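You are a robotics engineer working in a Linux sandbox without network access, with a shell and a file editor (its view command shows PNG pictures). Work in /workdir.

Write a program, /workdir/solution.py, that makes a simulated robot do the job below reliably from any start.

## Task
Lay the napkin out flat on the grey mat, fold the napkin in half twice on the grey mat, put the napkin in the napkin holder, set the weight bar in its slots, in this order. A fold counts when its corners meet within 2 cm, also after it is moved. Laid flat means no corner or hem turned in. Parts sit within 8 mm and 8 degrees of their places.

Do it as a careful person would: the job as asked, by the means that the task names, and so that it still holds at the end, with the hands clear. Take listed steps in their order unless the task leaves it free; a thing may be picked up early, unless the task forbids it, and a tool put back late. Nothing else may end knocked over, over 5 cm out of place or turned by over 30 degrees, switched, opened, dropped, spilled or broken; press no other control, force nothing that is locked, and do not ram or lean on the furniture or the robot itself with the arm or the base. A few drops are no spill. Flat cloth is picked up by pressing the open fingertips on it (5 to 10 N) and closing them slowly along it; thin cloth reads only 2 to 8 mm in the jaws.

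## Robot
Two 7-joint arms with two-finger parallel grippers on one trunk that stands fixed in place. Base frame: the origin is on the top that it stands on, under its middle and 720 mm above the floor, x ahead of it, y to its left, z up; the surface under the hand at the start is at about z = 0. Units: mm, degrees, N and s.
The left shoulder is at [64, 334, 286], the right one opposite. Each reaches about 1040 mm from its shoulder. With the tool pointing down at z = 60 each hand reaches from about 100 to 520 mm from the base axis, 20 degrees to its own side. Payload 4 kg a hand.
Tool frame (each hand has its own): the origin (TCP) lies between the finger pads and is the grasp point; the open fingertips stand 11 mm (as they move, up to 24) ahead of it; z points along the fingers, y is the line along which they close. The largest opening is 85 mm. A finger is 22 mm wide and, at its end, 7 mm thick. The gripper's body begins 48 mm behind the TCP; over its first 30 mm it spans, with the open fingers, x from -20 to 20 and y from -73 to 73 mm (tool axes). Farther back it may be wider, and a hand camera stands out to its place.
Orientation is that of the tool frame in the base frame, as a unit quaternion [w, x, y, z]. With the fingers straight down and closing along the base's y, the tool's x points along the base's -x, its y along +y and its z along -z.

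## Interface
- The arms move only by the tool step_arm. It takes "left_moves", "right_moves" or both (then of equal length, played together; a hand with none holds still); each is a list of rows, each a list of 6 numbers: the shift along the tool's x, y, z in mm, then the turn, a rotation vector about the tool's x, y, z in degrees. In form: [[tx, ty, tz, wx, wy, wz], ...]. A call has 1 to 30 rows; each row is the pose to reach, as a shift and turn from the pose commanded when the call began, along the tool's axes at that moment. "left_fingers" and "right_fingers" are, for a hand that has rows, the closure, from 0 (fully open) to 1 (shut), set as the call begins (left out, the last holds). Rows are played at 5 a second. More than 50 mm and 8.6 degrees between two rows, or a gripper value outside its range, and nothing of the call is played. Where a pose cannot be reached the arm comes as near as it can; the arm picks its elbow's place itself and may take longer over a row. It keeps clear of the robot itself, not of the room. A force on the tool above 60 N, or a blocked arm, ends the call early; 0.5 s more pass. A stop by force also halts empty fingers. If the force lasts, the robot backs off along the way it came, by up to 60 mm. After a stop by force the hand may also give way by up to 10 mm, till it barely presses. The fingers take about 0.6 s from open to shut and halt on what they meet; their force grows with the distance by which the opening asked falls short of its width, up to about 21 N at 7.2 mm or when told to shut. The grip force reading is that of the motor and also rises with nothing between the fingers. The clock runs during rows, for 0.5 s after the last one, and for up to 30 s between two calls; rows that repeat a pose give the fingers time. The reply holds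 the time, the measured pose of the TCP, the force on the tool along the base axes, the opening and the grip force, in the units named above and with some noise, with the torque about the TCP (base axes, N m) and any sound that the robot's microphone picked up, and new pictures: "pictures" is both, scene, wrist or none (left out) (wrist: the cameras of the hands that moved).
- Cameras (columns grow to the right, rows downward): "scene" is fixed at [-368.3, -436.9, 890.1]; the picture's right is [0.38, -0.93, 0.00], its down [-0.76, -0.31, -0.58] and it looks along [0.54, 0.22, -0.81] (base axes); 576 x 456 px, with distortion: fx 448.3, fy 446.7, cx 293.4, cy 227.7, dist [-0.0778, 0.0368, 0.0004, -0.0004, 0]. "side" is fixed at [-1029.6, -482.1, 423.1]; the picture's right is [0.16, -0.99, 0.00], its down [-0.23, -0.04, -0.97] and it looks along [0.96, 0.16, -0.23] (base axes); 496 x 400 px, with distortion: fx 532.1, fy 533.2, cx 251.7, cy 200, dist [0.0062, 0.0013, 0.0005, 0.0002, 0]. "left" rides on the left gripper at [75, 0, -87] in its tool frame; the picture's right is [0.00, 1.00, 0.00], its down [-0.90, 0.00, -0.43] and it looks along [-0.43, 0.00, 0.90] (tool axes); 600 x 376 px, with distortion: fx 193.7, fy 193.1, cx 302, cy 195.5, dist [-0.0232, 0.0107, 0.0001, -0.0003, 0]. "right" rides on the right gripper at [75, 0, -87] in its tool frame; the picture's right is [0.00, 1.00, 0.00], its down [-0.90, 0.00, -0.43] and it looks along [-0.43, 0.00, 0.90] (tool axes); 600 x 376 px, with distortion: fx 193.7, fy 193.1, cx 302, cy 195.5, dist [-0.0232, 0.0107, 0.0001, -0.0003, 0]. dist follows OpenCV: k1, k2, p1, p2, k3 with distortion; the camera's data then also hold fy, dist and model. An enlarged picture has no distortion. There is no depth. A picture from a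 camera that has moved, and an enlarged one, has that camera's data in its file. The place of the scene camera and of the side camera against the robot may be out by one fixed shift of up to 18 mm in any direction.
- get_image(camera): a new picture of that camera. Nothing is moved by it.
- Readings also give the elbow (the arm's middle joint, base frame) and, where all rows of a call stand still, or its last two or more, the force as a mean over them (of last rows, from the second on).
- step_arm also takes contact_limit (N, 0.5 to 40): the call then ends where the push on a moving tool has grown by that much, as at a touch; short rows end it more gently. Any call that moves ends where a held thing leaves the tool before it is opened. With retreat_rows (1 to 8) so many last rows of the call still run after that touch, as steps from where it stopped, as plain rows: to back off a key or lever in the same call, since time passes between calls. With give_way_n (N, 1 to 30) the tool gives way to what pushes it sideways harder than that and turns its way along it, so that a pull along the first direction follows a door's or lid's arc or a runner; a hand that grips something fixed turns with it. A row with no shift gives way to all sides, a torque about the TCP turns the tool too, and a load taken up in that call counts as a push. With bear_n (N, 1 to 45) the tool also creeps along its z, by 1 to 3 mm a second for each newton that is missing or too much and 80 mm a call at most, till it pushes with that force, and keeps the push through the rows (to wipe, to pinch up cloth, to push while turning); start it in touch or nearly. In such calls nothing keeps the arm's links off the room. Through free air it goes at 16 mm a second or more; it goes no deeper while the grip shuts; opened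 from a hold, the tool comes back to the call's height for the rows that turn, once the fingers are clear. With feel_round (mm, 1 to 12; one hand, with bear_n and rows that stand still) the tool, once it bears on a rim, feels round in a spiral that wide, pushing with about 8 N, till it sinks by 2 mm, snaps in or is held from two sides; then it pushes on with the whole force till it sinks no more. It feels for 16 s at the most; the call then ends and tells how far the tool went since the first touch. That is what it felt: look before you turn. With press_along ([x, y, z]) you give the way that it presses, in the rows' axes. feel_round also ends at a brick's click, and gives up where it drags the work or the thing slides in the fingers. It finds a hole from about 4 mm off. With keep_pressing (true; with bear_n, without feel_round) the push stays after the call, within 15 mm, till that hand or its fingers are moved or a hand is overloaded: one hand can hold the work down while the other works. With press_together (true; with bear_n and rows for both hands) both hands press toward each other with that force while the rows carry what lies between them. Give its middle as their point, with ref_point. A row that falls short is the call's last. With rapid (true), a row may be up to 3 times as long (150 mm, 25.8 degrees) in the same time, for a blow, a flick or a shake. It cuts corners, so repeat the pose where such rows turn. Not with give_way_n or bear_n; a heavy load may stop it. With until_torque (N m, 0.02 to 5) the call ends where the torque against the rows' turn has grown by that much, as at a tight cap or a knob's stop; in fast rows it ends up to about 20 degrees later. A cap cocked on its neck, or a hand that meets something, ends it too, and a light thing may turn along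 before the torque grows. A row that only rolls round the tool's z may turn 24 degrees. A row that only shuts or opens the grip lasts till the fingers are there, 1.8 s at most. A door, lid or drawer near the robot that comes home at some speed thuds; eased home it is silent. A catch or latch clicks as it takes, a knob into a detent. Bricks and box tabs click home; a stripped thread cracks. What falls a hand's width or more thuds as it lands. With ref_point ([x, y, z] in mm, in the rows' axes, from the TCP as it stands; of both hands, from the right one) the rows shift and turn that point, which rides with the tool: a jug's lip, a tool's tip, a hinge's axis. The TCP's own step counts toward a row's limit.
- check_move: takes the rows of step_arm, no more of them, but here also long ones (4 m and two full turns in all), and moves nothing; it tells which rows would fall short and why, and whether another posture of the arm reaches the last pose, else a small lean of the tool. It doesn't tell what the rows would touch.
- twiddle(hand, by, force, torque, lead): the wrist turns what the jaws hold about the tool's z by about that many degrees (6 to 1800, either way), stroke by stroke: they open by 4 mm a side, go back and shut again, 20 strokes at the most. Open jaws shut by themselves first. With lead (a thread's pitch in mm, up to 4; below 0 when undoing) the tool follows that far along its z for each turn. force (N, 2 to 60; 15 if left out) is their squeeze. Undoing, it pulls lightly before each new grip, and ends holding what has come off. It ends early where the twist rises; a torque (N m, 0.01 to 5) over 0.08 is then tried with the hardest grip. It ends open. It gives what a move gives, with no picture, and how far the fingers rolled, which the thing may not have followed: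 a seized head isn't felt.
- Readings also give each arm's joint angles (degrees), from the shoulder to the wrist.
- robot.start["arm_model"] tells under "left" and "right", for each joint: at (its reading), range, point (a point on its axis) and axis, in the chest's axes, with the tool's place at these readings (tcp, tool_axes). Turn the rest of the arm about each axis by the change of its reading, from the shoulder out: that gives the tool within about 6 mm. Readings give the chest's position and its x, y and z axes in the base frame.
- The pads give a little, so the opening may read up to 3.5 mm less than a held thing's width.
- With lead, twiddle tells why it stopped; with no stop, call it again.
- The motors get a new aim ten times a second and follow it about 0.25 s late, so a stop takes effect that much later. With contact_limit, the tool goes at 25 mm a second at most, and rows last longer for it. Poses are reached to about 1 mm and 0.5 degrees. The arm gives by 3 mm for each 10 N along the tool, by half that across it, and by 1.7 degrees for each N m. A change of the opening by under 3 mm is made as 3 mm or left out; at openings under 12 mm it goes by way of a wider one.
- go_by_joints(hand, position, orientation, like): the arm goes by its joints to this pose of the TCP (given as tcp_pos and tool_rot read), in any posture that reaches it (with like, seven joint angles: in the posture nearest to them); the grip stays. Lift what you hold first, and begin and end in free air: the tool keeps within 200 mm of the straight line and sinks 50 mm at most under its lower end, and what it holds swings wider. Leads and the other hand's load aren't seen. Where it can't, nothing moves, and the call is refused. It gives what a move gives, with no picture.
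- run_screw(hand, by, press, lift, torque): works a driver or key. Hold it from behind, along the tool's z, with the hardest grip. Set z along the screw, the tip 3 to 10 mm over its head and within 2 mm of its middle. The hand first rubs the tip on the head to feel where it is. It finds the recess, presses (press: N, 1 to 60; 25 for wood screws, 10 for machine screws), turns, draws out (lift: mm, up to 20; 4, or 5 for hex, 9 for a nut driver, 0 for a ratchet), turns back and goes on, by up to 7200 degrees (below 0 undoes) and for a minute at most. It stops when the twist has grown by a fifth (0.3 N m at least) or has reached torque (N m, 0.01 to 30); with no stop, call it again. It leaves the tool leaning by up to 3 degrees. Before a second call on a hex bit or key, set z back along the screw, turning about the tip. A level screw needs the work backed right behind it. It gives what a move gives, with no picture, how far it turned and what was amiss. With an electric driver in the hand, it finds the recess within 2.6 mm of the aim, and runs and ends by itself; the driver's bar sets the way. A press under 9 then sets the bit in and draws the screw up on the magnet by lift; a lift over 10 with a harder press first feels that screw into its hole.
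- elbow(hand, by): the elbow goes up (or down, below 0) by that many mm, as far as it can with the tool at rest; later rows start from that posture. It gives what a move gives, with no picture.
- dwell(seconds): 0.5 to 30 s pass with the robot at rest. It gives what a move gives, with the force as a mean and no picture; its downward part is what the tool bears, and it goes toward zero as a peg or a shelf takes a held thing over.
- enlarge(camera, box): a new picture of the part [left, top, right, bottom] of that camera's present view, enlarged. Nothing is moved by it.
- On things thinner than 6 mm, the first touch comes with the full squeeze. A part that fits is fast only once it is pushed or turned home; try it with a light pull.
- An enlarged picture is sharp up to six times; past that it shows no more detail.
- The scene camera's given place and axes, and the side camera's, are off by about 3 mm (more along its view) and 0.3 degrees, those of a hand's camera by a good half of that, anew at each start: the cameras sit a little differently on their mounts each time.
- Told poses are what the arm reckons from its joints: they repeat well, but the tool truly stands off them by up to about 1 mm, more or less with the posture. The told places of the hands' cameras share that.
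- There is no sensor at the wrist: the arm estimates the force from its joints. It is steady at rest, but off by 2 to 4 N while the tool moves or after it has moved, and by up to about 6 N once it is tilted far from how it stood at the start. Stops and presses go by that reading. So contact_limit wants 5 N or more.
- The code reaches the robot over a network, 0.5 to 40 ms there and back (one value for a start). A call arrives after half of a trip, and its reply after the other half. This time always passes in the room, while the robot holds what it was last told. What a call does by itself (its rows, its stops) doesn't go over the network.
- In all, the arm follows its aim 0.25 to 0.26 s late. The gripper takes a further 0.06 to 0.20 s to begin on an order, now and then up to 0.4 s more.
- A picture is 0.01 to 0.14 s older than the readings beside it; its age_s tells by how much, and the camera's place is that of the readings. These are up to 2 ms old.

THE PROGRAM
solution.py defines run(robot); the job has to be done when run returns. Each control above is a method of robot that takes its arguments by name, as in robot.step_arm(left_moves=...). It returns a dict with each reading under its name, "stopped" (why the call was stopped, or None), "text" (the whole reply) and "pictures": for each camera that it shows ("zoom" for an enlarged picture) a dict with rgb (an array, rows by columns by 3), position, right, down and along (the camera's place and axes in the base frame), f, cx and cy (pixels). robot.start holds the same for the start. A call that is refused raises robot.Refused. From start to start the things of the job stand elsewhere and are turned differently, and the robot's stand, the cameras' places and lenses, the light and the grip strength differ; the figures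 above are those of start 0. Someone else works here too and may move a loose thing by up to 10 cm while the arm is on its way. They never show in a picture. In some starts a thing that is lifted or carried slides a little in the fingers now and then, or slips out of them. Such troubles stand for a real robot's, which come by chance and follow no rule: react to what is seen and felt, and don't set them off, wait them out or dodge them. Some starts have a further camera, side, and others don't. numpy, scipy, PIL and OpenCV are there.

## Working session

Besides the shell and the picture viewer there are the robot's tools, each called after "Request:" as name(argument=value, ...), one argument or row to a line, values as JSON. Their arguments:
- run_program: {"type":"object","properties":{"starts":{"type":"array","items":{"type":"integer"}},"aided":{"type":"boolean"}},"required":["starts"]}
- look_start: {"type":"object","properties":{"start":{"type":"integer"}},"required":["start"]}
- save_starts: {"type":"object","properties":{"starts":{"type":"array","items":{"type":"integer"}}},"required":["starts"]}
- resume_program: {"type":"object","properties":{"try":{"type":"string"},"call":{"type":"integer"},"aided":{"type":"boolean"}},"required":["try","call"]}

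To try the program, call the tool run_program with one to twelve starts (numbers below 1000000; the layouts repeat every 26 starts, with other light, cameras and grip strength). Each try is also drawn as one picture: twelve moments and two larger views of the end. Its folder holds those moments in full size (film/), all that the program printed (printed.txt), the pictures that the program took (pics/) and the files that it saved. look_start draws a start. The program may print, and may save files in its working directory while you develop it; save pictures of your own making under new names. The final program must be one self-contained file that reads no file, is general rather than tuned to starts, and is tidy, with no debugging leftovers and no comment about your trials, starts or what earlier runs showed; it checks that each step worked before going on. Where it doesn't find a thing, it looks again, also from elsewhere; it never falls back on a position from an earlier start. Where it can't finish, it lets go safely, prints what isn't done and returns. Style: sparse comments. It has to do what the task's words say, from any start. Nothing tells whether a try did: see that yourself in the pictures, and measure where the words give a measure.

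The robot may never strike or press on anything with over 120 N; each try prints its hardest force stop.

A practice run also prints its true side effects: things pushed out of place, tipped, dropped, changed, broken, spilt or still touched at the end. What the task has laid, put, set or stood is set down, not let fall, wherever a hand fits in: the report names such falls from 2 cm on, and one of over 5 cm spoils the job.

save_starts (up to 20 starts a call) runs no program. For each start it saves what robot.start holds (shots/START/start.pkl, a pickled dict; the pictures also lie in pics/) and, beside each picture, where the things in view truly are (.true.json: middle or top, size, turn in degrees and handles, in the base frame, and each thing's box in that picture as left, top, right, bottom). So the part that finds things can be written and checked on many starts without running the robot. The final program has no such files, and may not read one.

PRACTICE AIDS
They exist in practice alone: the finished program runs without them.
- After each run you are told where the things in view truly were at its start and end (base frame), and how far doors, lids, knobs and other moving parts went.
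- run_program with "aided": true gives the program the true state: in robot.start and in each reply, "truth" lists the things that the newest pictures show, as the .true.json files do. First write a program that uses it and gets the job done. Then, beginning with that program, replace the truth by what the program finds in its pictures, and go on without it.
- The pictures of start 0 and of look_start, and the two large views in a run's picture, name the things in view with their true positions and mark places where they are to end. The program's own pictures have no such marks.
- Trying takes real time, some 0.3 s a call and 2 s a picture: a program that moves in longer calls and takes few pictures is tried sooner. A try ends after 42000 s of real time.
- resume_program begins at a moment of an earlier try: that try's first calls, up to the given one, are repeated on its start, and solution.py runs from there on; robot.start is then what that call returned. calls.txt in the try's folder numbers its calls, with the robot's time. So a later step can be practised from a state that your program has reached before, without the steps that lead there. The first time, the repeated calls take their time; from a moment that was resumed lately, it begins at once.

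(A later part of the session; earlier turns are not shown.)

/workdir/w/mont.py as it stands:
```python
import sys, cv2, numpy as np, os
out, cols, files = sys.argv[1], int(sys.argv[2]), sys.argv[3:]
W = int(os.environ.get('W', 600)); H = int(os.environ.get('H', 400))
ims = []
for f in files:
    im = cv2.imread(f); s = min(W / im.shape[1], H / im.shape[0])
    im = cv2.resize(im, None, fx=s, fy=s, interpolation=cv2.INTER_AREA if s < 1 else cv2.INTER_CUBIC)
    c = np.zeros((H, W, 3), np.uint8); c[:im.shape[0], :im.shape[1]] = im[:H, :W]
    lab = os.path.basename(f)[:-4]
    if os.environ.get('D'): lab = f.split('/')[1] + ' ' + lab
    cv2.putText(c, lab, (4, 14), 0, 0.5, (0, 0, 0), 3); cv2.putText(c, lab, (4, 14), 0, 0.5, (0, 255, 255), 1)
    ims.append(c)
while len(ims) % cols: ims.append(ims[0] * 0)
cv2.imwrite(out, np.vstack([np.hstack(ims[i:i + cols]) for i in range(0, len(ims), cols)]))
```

```bash
cd /workdir; cat src/d_job.py
```

```text
class Job:
    def __init__(self, robot):
        self.robot = robot
        self.hands = Hands(robot)
        self.cloth = self.plan = self.mat = self.holder = self.stripe = None
        self.folds = 0
        self.stowed = self.done = False

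    # Looking

    def look(self, place, R=slanted(), **options):
        self.hands.move({'right': [camera_pose(place, R)]}, pictures='wrist', **options)
        return self.hands.now['pictures']['right']

    def survey(self):
        """Takes both hands out of the way and looks down on the napkin."""
        hands = self.hands
        hands.move({hand: [(at(hands.tip(hand), max(hands.tip(hand)[2], 130)), hands.pose(hand)[1])] for hand in HANDS}, opening=OPENING)
        if np.linalg.norm(hands.tip('left') - hands.tip('right')) < 260:
            hands.shift({'right': (50, -200, 60)})
        hands.swing('right', ((420, -520, 250), tool(90)), [-28, 20, 0, 90, 0, 70, -70])
        hands.swing('left', camera_pose((380, -60, 520), tool(90, 270, 12)), [40, 15, 0, 70, 0, 90, 50])
        picture = self.robot.enlarge(camera='left', box=[110, 0, 490, 238])['pictures']['zoom']
        if self.mat is None:
            self.mat = locate(picture, solid, MAT, 0, (60, -330), (320, -30), range(-6, 7, 2))[1]
        self.plan = Plan(picture, (-40, -440), (720, 240), 2.0)
        self.cloth = Cloth(self.plan, largest(self.plan.cloth()))
        return self.cloth

    def find_holder(self):
        low, high = (-20, -760), (330, -420)
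        for place in ((170, -570, 400), (120, -640, 450), (240, -520, 450)):
            score, centre, yaw = locate(self.look(place, opening=0), solid, HOLDER, RIM, low, high, range(-20, 21, 2))
            if score > 0.3:
                self.holder = locate(self.look(at(centre, 300)), solid, HOLDER, RIM, centre - 12, centre + 12, [yaw])[1:]
                return
        raise Failed('the napkin holder was not found')

    # Laying flat

    def draw_out(self):
        """Drags the far side away from the robot, which brings the near hem within reach and straightens it."""
        cloth, ends = self.cloth, {}
        for hand, side in zip(HANDS, (1, -1)):
            end = cloth.outline[np.argmax(cloth.outline @ (0.6 * cloth.far + 0.8 * side * left_of(cloth.far)))]
            ends[hand] = cloth.inside(end, 20)
        half = min(np.linalg.norm(ends['left'] - ends['right']) + 40, SIDE - 50) / 2
        self.hands.drag({hand: (p, reachable(hand, p, 0, free=True)) for hand, p in ends.items()},
                        {hand: ((620, -30 + side * half), tool(0)) for hand, side in zip(HANDS, (1, -1))})

    def plough(self, edge, goals, openings):
        """Takes two corners: one finger pins the cloth while the other pushes the hem up into a ridge."""
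        hands = self.hands
        hands.pinch(goals, openings)
        span = np.linalg.norm(hands.tip('left') - hands.tip('right'))
        hands.carry({hand: [(hands.tip(hand) + at(-10 * edge.out, 40), tool(edge.yaws[hand]))] for hand in HANDS}, pace=20)
        return span

    def take_corners(self, edge, guesses):
        hands, goals, ahead = self.hands, {}, 3 - BITE / 2
        hands.hover(edge.goals(guesses, ahead), BITE + 6)
        for hand, guess in guesses.items():
            corner, *hems = hands.corner(hand, guess, edge.out + edge.sides[hand])
            across, along = sorted(hems, key=lambda hem: abs(hem @ edge.out))
            turn = np.clip(heading((-across @ edge.sides[hand], across @ edge.out)), -15, 15)
            turn *= np.sign(left_of(edge.out) @ edge.sides[hand])
            out = direction(heading(edge.out) + turn)
            goals[hand] = (corner + ahead * out + INSET * direction(heading(-edge.sides[hand]) + turn),
                           tool(edge.yaws[hand] + turn, heading(-out), 2))
        return self.plough(edge, goals, BITE + 6) + 2 * INSET

    def outer_corner(self, hand, edge, guess, level=1.5):
        """The corner of all layers together."""
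        plan, outward = self.hands.plan(hand, guess, level), unit(edge.out + edge.sides[hand])
        points = plan.xy[plan.cloth() & (np.linalg.norm(plan.xy - guess, axis=-1) < 60)]
        if len(points) < 200:
            raise Failed('a corner of the napkin is not where it was expected')
        return points[points @ outward > (points @ outward).max() - 1.5].mean(0) + 2 * outward

    def pinch_fold(self, hand, guess, inward, yaw, level):
        """Takes a fold from above, one finger outside it."""
        hands, bite, opening = self.hands, 22, 31
        plan = hands.plan(hand, guess, level)
        grip = plan.edge(plan.cloth(), guess + 15 * inward, -inward) + (bite - opening / 2) * inward
        hands.move({hand: [(at(grip, 35), tool(yaw))]}, opening=opening)
        hands.pinch({hand: (grip, tool(yaw, heading(inward), 3))}, opening)
        return grip

    def take_short_hem(self, edge):
        """Gets both ends of the strip's right hem between the pads. The hands raise it for one another."""
        hands, onward, far = self.hands, -edge.out, edge.sides['right']
        _, crease, corner, _ = self.cloth.square
        yaw = heading(onward)
        R = tool(yaw + 90, yaw, 47)

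        def ramp(p, z, opening):
            return at(p, z + 6) + opening / 2 * R[:, 1] * np.sign(R[2, 1]), R
        hands.move({'left': [((330, -100, 120), tool(90))], 'right': [((420, -400, 150), tool(135))]}, opening=70)
        hands.move({'left': [(at(crease + 70 * onward + 6 * far, HOVER), tool(yaw))],
                    'right': [ramp(crease + 75 * far - 70 * onward, 30, 64)]}, pictures='wrist', opening=64)
        grip = self.pinch_fold('left', crease + 50 * onward, far, yaw, 5.0)
        start = grip + 30 * far + ((crease - grip) @ onward + DEPTH) * onward
        hands.carry({'left': [(at(grip, 30), tool(yaw)), (at(grip + 3 * far, 50), tool(yaw, yaw + 180, 18))]}, pace=15)
        hands.move({'right': [ramp(start - 52 * onward, 3, 64)]}, pace=25)
        hands.move({'right': [ramp(start - 7 * onward, 3, 64)]}, pace=15)
        hands.move({'right': [ramp(start + 27 * far, 2, 44)], 'left': [(at(grip, 28), tool(yaw, yaw + 180, 10))]},
                   opening={'left': 0, 'right': 44}, pace=15)
        middle = start + 27 * far
        hands.move({'right': [ramp(middle, 3, 24)], 'left': [(at(grip - 4 * far, 12), tool(yaw))]}, opening={'left': 0, 'right': 24})
        hands.move({'right': [ramp(middle, 3, 0)]}, opening=0)
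        hands.stay(['left'], 1, opening=40)
        hands.check_grip(['right'])

        post = middle - 49 * far + 29 * onward
        upright = tool(yaw - 90, yaw - 90, 8)
        hands.move({'left': [(at(grip, 70), tool(yaw)), (at(post + 40 * onward - 8 * far, 125), upright)]}, opening=64)
        hands.carry({'right': [(at(middle + 32 * onward, 60), tool(yaw + 90, yaw + 88, 21))]}, pace=20)
        hands.move({'left': [(at(post, 73) - 55 * upright[:, 2], upright), (at(post, 73), upright)]}, pace=25)
        self.note('around')
        hands.stay(['left'], 1, opening=0)
        hands.check_grip(['left'])
        self.note('taken')
        hands.carry({'left': [(at(post - 27 * onward - 10 * far, 18), tool(yaw - 90, yaw, 12))], 'right': [ramp(middle, 6, 0)]}, pace=15)
        hands.move({'right': [ramp(middle, 3, 14)]}, opening=14, pictures='wrist')
        end = edge.place('right', self.outer_corner('right', edge, corner, 3.0), -DEPTH, GRIP - 5)
        hands.move({'right': [ramp(end, 2, 14)]}, pace=12)
        hands.move({'right': [ramp(end, 3, 0)]}, opening=0)
        self.note('held')
        hands.check_grip(HANDS)

    def note(self, tag):
        pass

    def shake_out(self):
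        """Hangs the napkin by its near corners and lays it down toward the robot."""
        hands, cloth = self.hands, self.cloth
        far = unit(left_of(cloth.square[1] - cloth.square[0]))
        self.take_corners(Edge(-far, left_of(far), dict.fromkeys(HANDS, heading(far) + 90)), dict(zip(HANDS, cloth.square[:2])))
        edge = Edge(direction(0), direction(90), dict.fromkeys(HANDS, 90))
        start = (hands.tip('left') + hands.tip('right'))[:2] / 2
        hem = {hand: np.array([150, -90]) + side * (SIDE / 2 + 1) for hand, side in edge.sides.items()}
        hands.carry(edge.route(hem, (start[0] - 70, 170, 0), (375, 400, 0)), pace=35)
        hands.carry(edge.route(hem, (365, 325, 0), (215, 135, 15), (90, 50, 27), (32, 39, 27)), pace=30)
        hands.stay(HANDS, 1, opening=50)
        hands.shift({hand: (30, 0, 60) for hand in HANDS})

    def slide_home(self):
        """Draws the open napkin onto the mat, as near to the robot's feet as it fits."""
        cloth = self.cloth
        far, near_right = direction(-3), np.array([36.0, -277.0])
        targets = {'left': near_right + SIDE * left_of(far), 'right': near_right}
        tools = {'left': tool(0, 180, 25), 'right': tool(0, 222, 34)}
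        starts, ends = {}, {}
        for hand, corner, side in (('left', 0, -1), ('right', 1, 1)):
            starts[hand] = cloth.square[corner] + 32 * cloth.far + 32 * side * left_of(cloth.far), tools[hand]
            ends[hand] = targets[hand] + 32 * far + 32 * side * left_of(far), tools[hand]
        self.hands.drag(starts, ends, pace=15)

    # Folding

    def tuck(self, edge, posts, shorts, level=0.0):
        """Slides the top layer up to a finger that stands just outside the hem below it."""
        hands = self.hands
        openings = [{hand: 4 + share * (shorts[hand] - 1) for hand in posts} for share in (1, 0.5, 0)]
        hands.one_finger(posts, -edge.out, edge.yaws, openings, 2.5, level)
        hands.rise(posts, 7 + level)
        hands.rise(posts, 45, opening=16)

    def skew(self):
        """Stretches one diagonal, so that the first fold falls with its upper layer a little to the left."""
        hands, corners = self.hands, self.cloth.square
        excess = np.linalg.norm(corners[0] - corners[2]) - np.linalg.norm(corners[1] - corners[3])
        way = unit(corners[3] - corners[1])
        post, start = corners[1] + 22 * way, corners[3] - 22 * way
        pin = post, reachable('right', post, 0, free=True)
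        hands.drag({'left': (start, tool(45)), 'right': pin},
                   {'left': (start + np.clip(20 + 0.64 * excess, 0, 30) * way, tool(45)), 'right': pin}, pace=4)

    def first_fold(self):
        """Hangs the napkin by its far corners, lays the near half down turned over and the far half on top of it."""
        hands, cloth = self.hands, self.cloth
        self.stripe = self.plan.first_stripe(cloth.square[1:3].mean(0), left_of(cloth.far))
        span = self.take_corners(Edge(cloth.far, left_of(cloth.far), dict.fromkeys(HANDS, heading(cloth.far) + 90)),
                                 {'left': cloth.square[3], 'right': cloth.square[2]})
        half = np.clip(span + 3, SIDE, SIDE + 5) / 2
        edge = Edge(direction(0), direction(90), dict.fromkeys(HANDS, 90))
        hem = np.array([self.mat[0] + MAT[0][1] - 12, -107])
        corners = {hand: hem + side * half for hand, side in edge.sides.items()}
        hands.carry(edge.route(corners, (-8, 170, 0), (-8, 300, 0), (27, 372, 0)), pace=35)
        hands.carry(edge.route(corners, (2, 337, 0), (-58, 312, 0), (-148, 232, 12), (-238, 140, 24)), pace=28)
        hands.carry(edge.route(corners, (-178, 150, 12), (-118, 110, 0)), pace=28, pictures='wrist')
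        for station, options in (((-78, 62, 0), {'pictures': 'wrist'}), (({'left': -41, 'right': -26}, 39, 0), {})):
            corners = {hand: hands.corner(hand, p, edge.out + edge.sides[hand], 5.0)[0] for hand, p in corners.items()}
            middle = (corners['left'][1] + corners['right'][1]) / 2 + STAGGER
            aims = {hand: np.array([p[0], middle]) + half * edge.sides[hand] for hand, p in corners.items()}
            hands.carry(edge.route(aims, station), pace=22, **options)
        hands.stay(HANDS, 1, opening=50)
        self.folds = 1
        hands.move({hand: [(at(p, 50), R)] for hand, (p, R) in edge.goals(aims, -22, 10).items()})
        hands.stay(HANDS, 1, opening=0)
        hands.press(edge.goals(aims, -22, 10), 0, 6.0, 2.0)
        hands.rise(HANDS)
        self.check_hems(edge, corners)

    def check_hems(self, edge, corners):
        pass

    def second_fold(self):
        """Turns the right half of the strip over onto the left half, keeping it taut so that the fold forms in the middle."""
        hands = self.hands
        near_left, near_right, far_right, far_left = self.cloth.square
        onward = unit(far_left + near_left - far_right - near_right)
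        yaw = heading(onward)
        yaws = {'left': yaw - 90, 'right': yaw + 90}
        self.take_short_hem(Edge(-onward, left_of(onward), yaws))
        edge, reach = Edge(onward, left_of(onward), yaws), SIDE / 2 - HELD
        apart = -(hands.tip('left') - hands.tip('right'))[:2] @ edge.sides['right']

        def route(hinge, *stations):
            """A station is the angle through which the half has turned, and how far the left and the right hand lean."""
            hinges = {'left': hinge + apart * edge.sides['left'], 'right': hinge}
            return {hand: [(at(hinges[hand] - reach * direction(angle)[0] * onward, reach * direction(angle)[1]), tool(yaws[hand], yaw + 180, leans[i]))
                           for angle, *leans in stations] for i, hand in enumerate(HANDS)}
        hinge = hands.tip('right')[:2] + reach * onward
        hands.carry(route(hinge, (15, -12, -40), (35, -10, -25), (60, 0, -10), (85, 0, 0)), pace=28)
        hands.raise_elbows()
        hands.carry(route(hinge, (100, 5, 5)), pace=28, pictures='wrist')
        self.note('over')
        corner = self.outer_corner('right', edge, far_left - 12 * onward)
        hinge = edge.place('right', corner, -SIDE / 2, GRIP)
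        landing = route(hinge, (130, 10, 20), (150, 10, 25), (165, 10, 30), (176, 10, 30))
        landing['left'][-1] = route(hinge, (171, 10, 30))['left'][0]
        hands.carry(landing, pace=22)
        self.note('placed')
        hands.shift({'left': (0, 0, 0), 'right': (0, 0, 7)}, opening={'left': 56, 'right': 24})
        hands.move({'right': [(at(edge.place('right', corner, ahead, GRIP), z), tool(yaw + 90, yaw + 180, lean))
                              for ahead, z, lean in ((12, 17, 20), (17, 80, 0))]}, pace=15)
        hands.move({'right': [((470, -200, 170), tool(135))]})
        self.folds = 2
        self.note('released')

    # Putting away

    def put_away(self):
        """Takes the napkin by the middle of its last fold and trails it over the holder's rim."""
        hands, cloth, bite, opening = self.hands, self.cloth, 22, 31
        self.find_holder()
        centre, yaw = self.holder
        inward = left_of(cloth.far)
        R = tool(heading(inward) + 90)
        hands.move({'right': [((380, -400, 200), tool(90))]})
        hands.hover({'right': (cloth.centre - 80 * inward, R)}, opening, 110)
        plan = Plan(hands.now['pictures']['right'], cloth.centre - 170, cloth.centre + 170, 10.0, 1.0)
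        grip = plan.edge(largest(plan.cloth()), cloth.centre, -inward, 10) + (bite - opening / 2) * inward
        hands.pinch({'right': (grip, tool(heading(inward) + 90, heading(inward), 3))}, opening)
        hands.carry({'right': [(at(grip - 10 * inward, 50), R), (at(grip - 70 * inward, 90), R)]}, pace=25)

        def route(*stations):
            places = [centre + x * direction(yaw) + y * left_of(direction(yaw)) for x, y, _, _ in stations]
            return {'right': [(at(p, z), reachable('right', p, yaw + turn)) for p, (_, _, z, turn) in zip(places, stations)]}
        hands.carry(route((260, 180, 90, 180), (280, 70, 90, 165), (270, -20, 90, 130)), pace=35)
        hands.carry(route((200, -34, 90, 95), (110, -26, 90, 86), (30, -10, 80, 87), (-30, -2, 52, 87), (-81, 0, 27, 87)), pace=28)
        hands.stay(['right'], 1, opening=44)
        self.stowed = True
        hands.rise(['right'], 110)

    def napkin_in_holder(self):
        centre, _ = self.holder
        picture = self.look(at(centre + [55, 0], 330), opening=0)
        self.plan = Plan(picture, centre - 170, centre + 170, 12.0, 1.0)
        return Cloth(self.plan, largest(self.plan.cloth()))

    def tidy(self):
        """Evens the napkin's corners again where carrying has drawn the top layer back."""
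        for _ in range(3):
            cloth = self.napkin_in_holder()
            edge = Edge(cloth.far, left_of(cloth.far), {'right': heading(cloth.far) + 90})
            hem = self.plan.edge(self.plan.cloth(), edge.place('right', cloth.square[2], 0, 18), edge.out)
            stripe = self.plan.first_stripe(hem - 5 * edge.sides['right'], -edge.out)
            if stripe is None or self.stripe is None or stripe - self.stripe < 9:
                return
            self.tuck(edge, {'right': hem + 1.5 * edge.out}, {'right': stripe - self.stripe}, 4.0)

    def find_bar(self):
        for place in ((330, -560, 380), (400, -640, 450), (330, -420, 450)):
            score, centre, yaw = locate(self.look(place, opening=0), slender(self.mat), BAR, 10, (170, -800), (480, -300), range(0, 180, 2))
            if score > 0.08:
                return centre, yaw
        raise Failed('the weight bar was not found')

    def sight_bar(self, centre, yaw, z, reach):
        picture = self.hands.now['pictures']['right']
        score, centre, yaw = locate(picture, slender(self.mat), BAR, z, centre - reach, centre + reach, yaw + np.arange(-8, 9, 2))
        if score < 0.08:
            raise Failed('the weight bar is not where it was expected')
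        return centre, yaw

    def set_bar(self):
        hands = self.hands

        def grasp(p, along, bottom):
            R = slanted(along - 90)
            return at(p, bottom + 24) + 9 * R[:, 2], R
        centre, along = self.find_bar()
        hands.move({'right': [grasp(centre + 20 * direction(along - 90), along, 65)]}, opening=50, pictures='wrist')
        centre, along = self.sight_bar(centre, along, 10, 40)
        hands.move({'right': [grasp(centre, along, 35), grasp(centre, along, 0)]}, pace=20)
        hands.stay(['right'], 1, opening=0)
        hands.carry({'right': [grasp(centre, along, 20)]}, pace=15, pictures='wrist')
        if not 17 < hands.width('right') < 28:
            raise Failed('the weight bar is not in the fingers')
        seen, turned = self.sight_bar(centre, along, 30, 10)
        slots, yaw = self.holder
        aim = yaw + 90 + along - turned
        place = slots + Rotation.from_euler('z', aim - along, degrees=True).apply(at(centre - seen, 0))[:2]
        hands.carry({'right': [grasp(centre, along, POSTS + 8), grasp(place, aim, POSTS + 8)]}, pace=25)
        hands.move({'right': [grasp(place, aim, RIM - 4)]}, pace=6, contact_limit=6.0)
        hands.stay(['right'], 1, opening=50)
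        hands.move({'right': [grasp(place, aim, 110)]})

    def bar_in_slots(self):
        centre, yaw = self.holder
        for side in (1, -1):
            end = centre + side * 124.7 * direction(yaw + 90)
            score, seen, _ = locate(self.look(at(end, 300), opening=0), solid, BAR_END, RIM + 8, end - 8, end + 8, [yaw + 90])
            if score < 0.15 or abs((seen - end) @ direction(yaw)) > 4:
                return False
        return True

    # The order of things

    def let_go(self):
        """Sets down what is still held and takes the hands up."""
        hands = self.hands
        holding = [hand for hand in HANDS if hands.holds(hand)]
        if holding:
            hands.rise(holding, 30, contact_limit=8.0)
            hands.stay(holding, 1, opening=50)
        hands.move({hand: [(at(hands.tip(hand), max(hands.tip(hand)[2], 110)), hands.pose(hand)[1])] for hand in HANDS})

    def next_step(self):
        if self.stowed:
            self.napkin_in_holder()
            self.set_bar()
            self.done = self.bar_in_slots() or True
            return
        cloth = self.survey()
        if self.folds == 2 and cloth.measures(SIDE / 2, SIDE / 2, 25, 0.85):
            self.put_away()
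        elif self.folds == 1 and cloth.measures(SIDE, SIDE / 2, 24, 0.88):
            self.second_fold()
        elif self.folds:
            self.done = True
        elif not cloth.measures(SIDE, SIDE, 24, 0.92):
            if cloth.corners[:2, 0].min() < 230:
                self.draw_out()
            else:
                self.shake_out()
        elif cloth.centre[0] > 280:
            self.skew()
            self.survey()
            self.slide_home()
        else:
            self.first_fold()


def run(robot):
    job = Job(robot)
    troubles = 0
    for _ in range(14):
        try:
            job.next_step()
        except (Failed, robot.Refused) as trouble:
            print(trouble)
            troubles += 1
            try:
                job.let_go()
            except (Failed, robot.Refused):
                pass
        if job.done or troubles > 2:
            return
```

```bash
cd /workdir; cat w/dev.py; echo ------; cat w/sm.py; echo -----; cat sh1.sh callat.sh; echo ----; cat w/e11.py; echo; ls; ls runs 2>/dev/null | tail -5
```

```text
import sys, time, pickle
T0 = time.time(); LOG = open('log.txt', 'w'); NPIC = [0]
def log(*a): print(*a, file=LOG, flush=True)
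def nap(r):
    for t in r.get('truth') or []:
        if t['name'] == 'napkin': return dict(t, own_corners=[t['own_corners'][i] for i in ORDER])
ORDER = [0, 1, 2, 3]
def brief(r, tag=''):
    s = '%-16s t%.1f r%.0f ' % (tag, r['time'], time.time() - T0)
    for h in HANDS:
        w, x, y, z = r[h + '_tool_rot']; R = Rotation.from_quat([x, y, z, w]).as_matrix()
        s += '%s%s F%s w%.1f ' % (h[0], np.round(np.array(r[h + '_tcp_pos']) + 24 * R[:, 2]).astype(int).tolist(), np.round(r[h + '_wrist_force']).astype(int).tolist(), r[h + '_grip_width'])
    s = s.replace(', ', ',')
    if ELB: s += 'E%s%s ' % tuple(str(np.round(r[h + '_elbow']).astype(int).tolist()).replace(' ', '') for h in HANDS)
    t = nap(r)
    if t: s += '| %s %s %s' % (str(np.array(t['own_corners']).astype(int).tolist()).replace(' ', ''), t['lies_open'], t['top_z'])
    if r.get('stopped'): s += ' STOP ' + r['stopped'][14:110]
    log(s)
_step = Arms.step
def step(self, rows, opening=None, **o):
    f = sys._getframe(1)
    while f.f_code.co_name in ('move', 'stay', 'shift', 'step', 'glide', 'carry'): f = f.f_back
    try: ok = _step(self, rows, opening, **o)
    finally: brief(self.now, '%s:%d' % (f.f_code.co_name[:11], len(next(iter(rows.values())))))
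    if 'short' in self.now['text'] and not self.now['stopped']: log('    TEXT', [l for l in self.now['text'].split('\n') if 'short' in l][0][:200])
    if opening in (24, 32, 40) and f.f_code.co_name == 'pinch': JAM[0] += 1
    if f.f_code.co_name == 'pinch' and PT: log('    TEXT', self.now['text'].replace('\n', ' | ')[:PT])
    return ok
JAM = [0]; NSTEP = [0]
PT = 0; ELB = False
Arms.step = step
def save(name, rgb):
    NPIC[0] += 1
    cv2.imwrite('s%02d_%s.png' % (NPIC[0], name), np.ascontiguousarray(np.clip(rgb, 0, 255).astype(np.uint8)[..., ::-1]))
def draw(P, c=None, marks=()):
    im = np.clip(P.rgb, 0, 255).astype(np.uint8).copy()
    px = lambda p: tuple(int(round(v)) for v in ((np.array(p[:2]) - P.low) / P.cell)[::-1])
    if c is not None:
        for p in c.outline: im[px(p)[::-1]] = (0, 255, 0)
        for i, p in enumerate(c.corners): cv2.circle(im, px(p), 3 + i, (0, 0, 255), 1)
    for p in marks: cv2.drawMarker(im, px(p), (255, 255, 0), 0, 8)
    return im[::-1, ::-1]
_survey = Job.survey
def survey(self, *a, **k):
    c = _survey(self, *a, **k)
    if c is not None:
        log('   SEEN area %.3f' % (c.area / SIDE ** 2), 'corners', c.corners.round().astype(int).tolist(), 'len', c.lengths.round().tolist(), 'square', c.square.round().astype(int).tolist())
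    verdict(self)
    save('survey', draw(self.plan, c))
    return c
Job.survey = survey
_CAMS = {}
def snap(job, name, cam, P=None, half=None):
    r = job.robot
    if P is None: return save(name, r.get_image(camera=cam)['pictures'][cam]['rgb'])
    if cam in HANDS or cam not in _CAMS:
        try: _CAMS[cam] = r.get_image(camera=cam)['pictures'][cam]
        except Exception: return
    c = _CAMS[cam]
    u, v = project(c, np.array(P, float)); s = half * c['f'] / np.linalg.norm(np.array(P) - c['position'])
    H, W = c['rgb'].shape[:2]; k = H / W
    save(name, r.enlarge(camera=cam, box=[int(max(0, u - s)), int(max(0, v - s * k)), int(min(W, u + s)), int(min(H, v + s * k))])['pictures']['zoom']['rgb'])
_corner = Plan.corner
def corner(self, mask, guess, outward, *a, **k):
    r = _corner(self, mask, guess, outward, *a, **k)
    log('   CORNER', np.round(guess), None if r is None else (r[0].round(1).tolist(), round(heading(r[1])), round(heading(r[2]))))
    im = draw(self, None, [] if r is None else [r[0]]).copy(); e = (mask & ~(cv2.erode(mask.astype(np.uint8), disc(1)) > 0))[::-1, ::-1]; im[e] = (0, 255, 0)
    c = (np.array(im.shape[:2]) - (np.array(guess) - self.low) / self.cell).astype(int); h = int(90 / self.cell)
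    save('corner', im[max(0, c[0] - h):c[0] + h, max(0, c[1] - h):c[1] + h])
    return r
Plan.corner = corner
_locate = locate
def locate(picture, feature, boxes, z, low, high, yaws):
    r = _locate(picture, feature, boxes, z, low, high, yaws)
    name = [k for k in ('MAT', 'HOLDER', 'BAR', 'BAR_END', 'KNOB') if globals()[k] is boxes][0]
    log('   LOCATE %s z%.0f score %.2f %s %.2f' % (name, z, r[0], r[1].round(1), r[2]))
    if name != 'MAT' and PICS_LOCATE:
        s = 40 if name in ('BAR_END', 'KNOB') else 170
        P = Plan(picture, r[1] - s, r[1] + s, z, s / 170)
        u = direction(r[2])
        save(name, draw(P, None, [r[1] + (o + i * a) * u + j * b * left_of(u) for o, a, b in boxes for i in (1, -1) for j in (1, -1)]))
    return r
PICS_LOCATE = False
_nih = Job.napkin_in_holder
def nih(self):
    c = _nih(self); t = nap(self.hands.now)
    log('   TRAY middle', c.middle().round(1), 'turn %.1f' % heading(c.far), 'len', c.lengths.round().tolist(), 'truth', t and t['centre'])
    verdict(self); save('tray', draw(self.plan, c)); return c
Job.napkin_in_holder = nih
def variant():
    n = int(open('/workdir/w/variant.txt').read()); open('/workdir/w/variant.txt', 'w').write(str(n + 1)); log('VARIANT', n); return n
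def tips(job, name, hand='right'):
    save(name, job.robot.enlarge(camera=hand, box=[252, 190, 352, 253])['pictures']['zoom']['rgb'])
_tuck = Job.tuck
def tuck_(self, edge, posts, shorts, level=0.0):
    log('   TUCK', {k: (np.round(posts[k]).tolist(), round(float(shorts[k]), 1)) for k in posts}); return _tuck(self, edge, posts, shorts, level)
Job.tuck = tuck_
_ends = Plan.stripe_ends
def ends_(self, start):
    e = _ends(self, start); log('   ENDS', e.round().astype(int).tolist()); save('ends', draw(self, None, e)); return e
Plan.stripe_ends = ends_
_fs = Plan.first_stripe
def fs_(self, p, way):
    r = _fs(self, p, way); log('   STRIPE from', np.round(p), r and round(r, 1)); return r
Plan.first_stripe = fs_
_edge = Plan.edge
def edge_(self, mask, p, way, half=6.0):
    r = _edge(self, mask, p, way, half); log('   EDGE', np.round(p), round(heading(way)), r.round(1)); return r
Plan.edge = edge_
def C(h): return np.array(nap(h.now)['own_corners'])[:, :2].astype(float)

def verdict(job):
    t = nap(job.hands.now)
    if not t: return
    c = np.array(t['own_corners'], float); d = lambda i, j: np.linalg.norm(c[i] - c[j])
    log('   TRUE folds', job.folds, 'open', t['lies_open'], 'top', t['top_z'], 'mid', t['centre'], 'd03 %.0f d12 %.0f' % (d(0, 3), d(1, 2)), 'spread %.1f' % max(d(i, j) for i, j in combinations(range(4), 2)), str(c.astype(int).tolist()).replace(' ', ''))
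_lg = Job.let_go
def lg_(self):
    log('   LETGO', sys.exc_info()[1]); snap(self, 'letgo', 'scene'); return _lg(self)
Job.let_go = lg_
def shear(h):
    c = C(h); d = lambda i, j: np.linalg.norm(c[i] - c[j])
    log('   SHEAR %.1f' % ((d(0, 2) - d(1, 3)) / 2 ** .5), 'sides', [round(d(i, (i + 1) % 4)) for i in range(4)])

def zoom(job, hand, P, half):
    c = job.hands.now['pictures'][hand]
    uv = project(c, [at(np.array(P[:2]) + [i * half, j * half], 2) for i in (1, -1) for j in (1, -1)])
    lo, hi = np.clip(uv.min(0), 0, [600, 376]).astype(int), np.clip(uv.max(0), 0, [600, 376]).astype(int)
    return job.robot.enlarge(camera=hand, box=[*map(int, lo), *map(int, hi)])['pictures']['zoom']
def check_hems(self, edge, corners):
    self.hands.hover(edge.goals(corners, -15, {'left': 5, 'right': 50}), OPENING, 110)
    for h in HANDS:
        p = corners[h] - 15 * edge.out - 35 * edge.sides[h]
        save(h, draw(Plan(zoom(self, h, p, 60), p - 55, p + 55, 2.5, 0.35)))
    log('   HEMS', {h: corners[h].round(1).tolist() for h in HANDS}, C(self.hands).tolist())
Job.check_hems = check_hems
_skew = Job.skew
def skew_(self):
    shear(self.hands); _skew(self); shear(self.hands)
Job.skew = skew_
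def rel(h, tag=''):
    t = nap(h.now); c = np.array(t['own_corners'], float)
    log('   REL', tag, c[0].astype(int).tolist(), str((c[1:] - c[0]).astype(int).tolist()).replace(' ', ''), 'top', t['top_z'], 'spread %.1f' % max(np.linalg.norm(c[i] - c[j]) for i, j in combinations(range(4), 2)), 'mid', t['centre'])

_swing = Arms.swing
def swing_(self, hand, pose, like):
    try: _swing(self, hand, pose, like)
    finally: log('swing', hand, self.now[hand + '_joint angles'], self.now['time'])
Arms.swing = swing_
_srv = Job.survey
def verdict(job, _v=verdict):
    if not nap(job.hands.now) and job.robot.start.get('truth'): job.hands.stay(['left'], pictures='wrist')
    _v(job)

def note(self, tag):
    h = self.hands; h.stay(HANDS, pictures='wrist'); t = nap(h.now)
    if t:
        c = np.array(t['own_corners'], float); f = lambda v: str(np.round(v).astype(int).tolist()).replace(' ', '')
        log('  S %-8s' % tag, 'c1-tip', f(c[1] - h.tip('right')), 'c2-c1', f(c[2] - c[1]), 'c1-c0', f(c[1] - c[0]), 'c3-c0', f(c[3] - c[0]), 'c1-left', f(c[1] - h.tip('left')), 'w', h.width('left'), h.width('right'))
    save('tips', self.robot.enlarge(camera='right', box=[152, 120, 452, 308])['pictures']['zoom']['rgb'] if tag not in ('over', 'placed') else h.now['pictures']['right']['rgb'][40:340, 60:540])
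Job.note = note

_ff = Job.first_fold
def ff_(self):
    self.hands.stay(['left'], pictures='wrist') if self.robot.start.get('truth') and not nap(self.hands.now) else 0
    if nap(self.hands.now):
        c = C(self.hands); ORDER[:] = [ORDER[np.argmin(np.linalg.norm(c - p, axis=1))] for p in self.cloth.square]
        log('   ORDER', ORDER); shear(self.hands)
    _ff(self)
Job.first_fold = ff_
def check_hems(self, edge, corners): pass
Job.check_hems = check_hems
def note(self, tag):
    if tag not in NOTES or not self.robot.start.get('truth'): return
    h = self.hands; h.stay(HANDS, pictures='wrist'); t = nap(h.now)
    if t:
        c = np.array(t['own_corners'], float); f = lambda v: str(np.round(v).astype(int).tolist()).replace(' ', '')
        log('  S %-8s' % tag, 'c1-tip', f(c[1] - h.tip('right')), 'c2-c1', f(c[2] - c[1]), 'c1-c0', f(c[1] - c[0]), 'c3-c0', f(c[3] - c[0]), 'w', h.width('left'), h.width('right'), 'c0', f(c[0]))
    for hand in NOTE_HANDS: save(tag + hand[0], h.now['pictures'][hand]['rgb'][70:340, 120:480])
    if tag in ZOOM: save(tag + 'z', self.robot.enlarge(camera='left', box=[222, 160, 382, 280])['pictures']['zoom']['rgb'])
ZOOM = ()
NOTE_HANDS = ('left',)
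NOTES = ('held', 'around')
Job.note = note

_oc = Job.outer_corner
def oc_(self, hand, edge, guess, level=1.5):
    r = _oc(self, hand, edge, guess, level); P = self.hands.plan(hand, guess, level); t = nap(self.hands.now)
    c = [p for p in t['own_corners'] if np.linalg.norm(np.array(p[:2]) - r) < 50] if t else []
    log('  S corner seen', r.round(1), 'true', str(np.array(c).astype(int).tolist()).replace(' ', ''))
    m = P.cloth(); im = draw(P, None, [r]).copy(); im[(m & ~(cv2.erode(m.astype(np.uint8), disc(1)) > 0))[::-1, ::-1]] = (0, 255, 0)
    im[~P.clear[::-1, ::-1]] //= 2
    for p in c: cv2.circle(im, tuple(int(v) for v in (np.array(im.shape[:2]) - 1 - (np.array(p[:2]) - P.low) / P.cell)[::-1]), 2, (0, 0, 255), -1)
    save('oc', im[50:-50, 50:-50])
    return r
Job.outer_corner = oc_
------
import sys,re,glob,json,numpy as np
f=lambda v:str(np.round(v).astype(int).tolist()).replace(' ','')
for d in sorted(glob.glob('runs/%s_start*'%sys.argv[1]),key=lambda s:int(s.split('start')[1])):
    try: L=open(d+'/log.txt').read().split('\n')
    except Exception: print(d,'no log'); continue
    out=[];tray=False
    for l in L:
        if 'TRAY' in l: tray=True
        m=re.search(r'TRUE folds (\d).*?top ([\d.]+) mid (\[.*?\]).*spread ([\d.]+) (\[.*)',l)
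        if m:
            c=np.array(json.loads(m[5]),float)
            if m[1]=='1': out.append('F1 R%s L%s'%(f(c[2]-c[1]),f(c[3]-c[0])))
            if m[1]=='2': out.append(('TR' if tray else 'F2')+' %s s%.0f'%(f(c[1:]-c[0]),float(m[4]))+(' @'+f(json.loads(m[3])[:2]) if tray else ''))
            if m[1]=='0': out.append('.')
            tray=False
        m=re.search(r'  S held +c1-tip (\S+) c2-c1 (\S+) c1-c0 \S+ c3-c0 (\S+) w (\S+ \S+)',l)
        if m: out.append('H %s %s w%s'%(m[1],m[2],m[4]))
        if 'LETGO' in l: out.append('!'+l[9:45])
        if '  X ' in l: out.append(l[4:])
    print(d.split('start')[1]+':',' '.join(out))
-----
R=$(ls -d runs/* | tail -1); grep "  S \|STOP\|TEXT\|TRUE\|TRAY" $R/log.txt | sed 's/ t[0-9.]* r[0-9]* / /' | cut -c1-150; fs=""; for k in "$@"; do fs="$fs $(ls $R/s*_$k.png | tail -1)"; done; W=360 H=270 python3 w/mont.py w/m0.png 4 $fs
# usage: callat.sh RUN REGEX : call number of the last step before the first log line that matches
cd /workdir; t=$(awk -v r="$2" '$0 ~ r {print t; exit} / t[0-9]+\.[0-9] r/ {match($0,/ t[0-9]+\.[0-9]/); t=substr($0,RSTART+2,RLENGTH-2)}' runs/$1/log.txt); grep " $t s" runs/$1/calls.txt | head -1
----
NOTES = ('held',); ZOOM = ()
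def run(robot):
    job = Job(robot); job.folds = 1
    job.survey()
    try: job.second_fold()
    except Failed as e: log('  S FAILED', e); return
    job.survey()

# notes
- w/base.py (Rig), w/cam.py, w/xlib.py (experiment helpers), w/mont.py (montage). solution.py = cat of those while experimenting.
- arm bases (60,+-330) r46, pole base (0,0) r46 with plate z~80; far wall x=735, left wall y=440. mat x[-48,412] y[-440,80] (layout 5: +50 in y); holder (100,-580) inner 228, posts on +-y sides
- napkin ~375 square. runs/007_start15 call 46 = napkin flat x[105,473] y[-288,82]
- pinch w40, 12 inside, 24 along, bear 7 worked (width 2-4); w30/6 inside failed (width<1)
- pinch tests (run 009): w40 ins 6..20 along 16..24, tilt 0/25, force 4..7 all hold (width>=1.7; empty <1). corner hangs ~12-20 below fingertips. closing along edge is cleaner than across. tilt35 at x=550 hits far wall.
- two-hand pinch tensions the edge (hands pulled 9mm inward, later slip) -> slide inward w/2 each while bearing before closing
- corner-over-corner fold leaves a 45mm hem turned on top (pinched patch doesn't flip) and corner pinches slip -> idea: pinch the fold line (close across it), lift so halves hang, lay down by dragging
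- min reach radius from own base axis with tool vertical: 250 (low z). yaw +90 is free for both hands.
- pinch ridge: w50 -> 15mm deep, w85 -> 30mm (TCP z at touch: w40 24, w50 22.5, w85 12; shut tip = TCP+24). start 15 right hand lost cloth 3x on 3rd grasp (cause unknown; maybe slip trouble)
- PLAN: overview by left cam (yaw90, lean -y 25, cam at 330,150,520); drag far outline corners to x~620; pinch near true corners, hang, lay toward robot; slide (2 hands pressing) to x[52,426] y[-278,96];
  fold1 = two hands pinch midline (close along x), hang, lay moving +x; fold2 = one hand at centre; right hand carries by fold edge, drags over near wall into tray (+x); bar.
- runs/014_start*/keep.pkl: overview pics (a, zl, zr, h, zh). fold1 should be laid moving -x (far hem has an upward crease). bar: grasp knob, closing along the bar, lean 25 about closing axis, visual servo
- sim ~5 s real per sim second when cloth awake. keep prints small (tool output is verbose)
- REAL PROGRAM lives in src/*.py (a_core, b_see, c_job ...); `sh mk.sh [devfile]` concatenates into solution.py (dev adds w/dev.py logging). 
< truncated lines 248-265 >
__pycache__
brief.sh
callat.sh
lg.sh
mk.sh
pics
runs
sh1.sh
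sh2.sh
shots
show.sh
solution.py
src
st.sh
start0
sum.sh
w
158_start20
158_start3
158_start5
158_start7
158_start8
```

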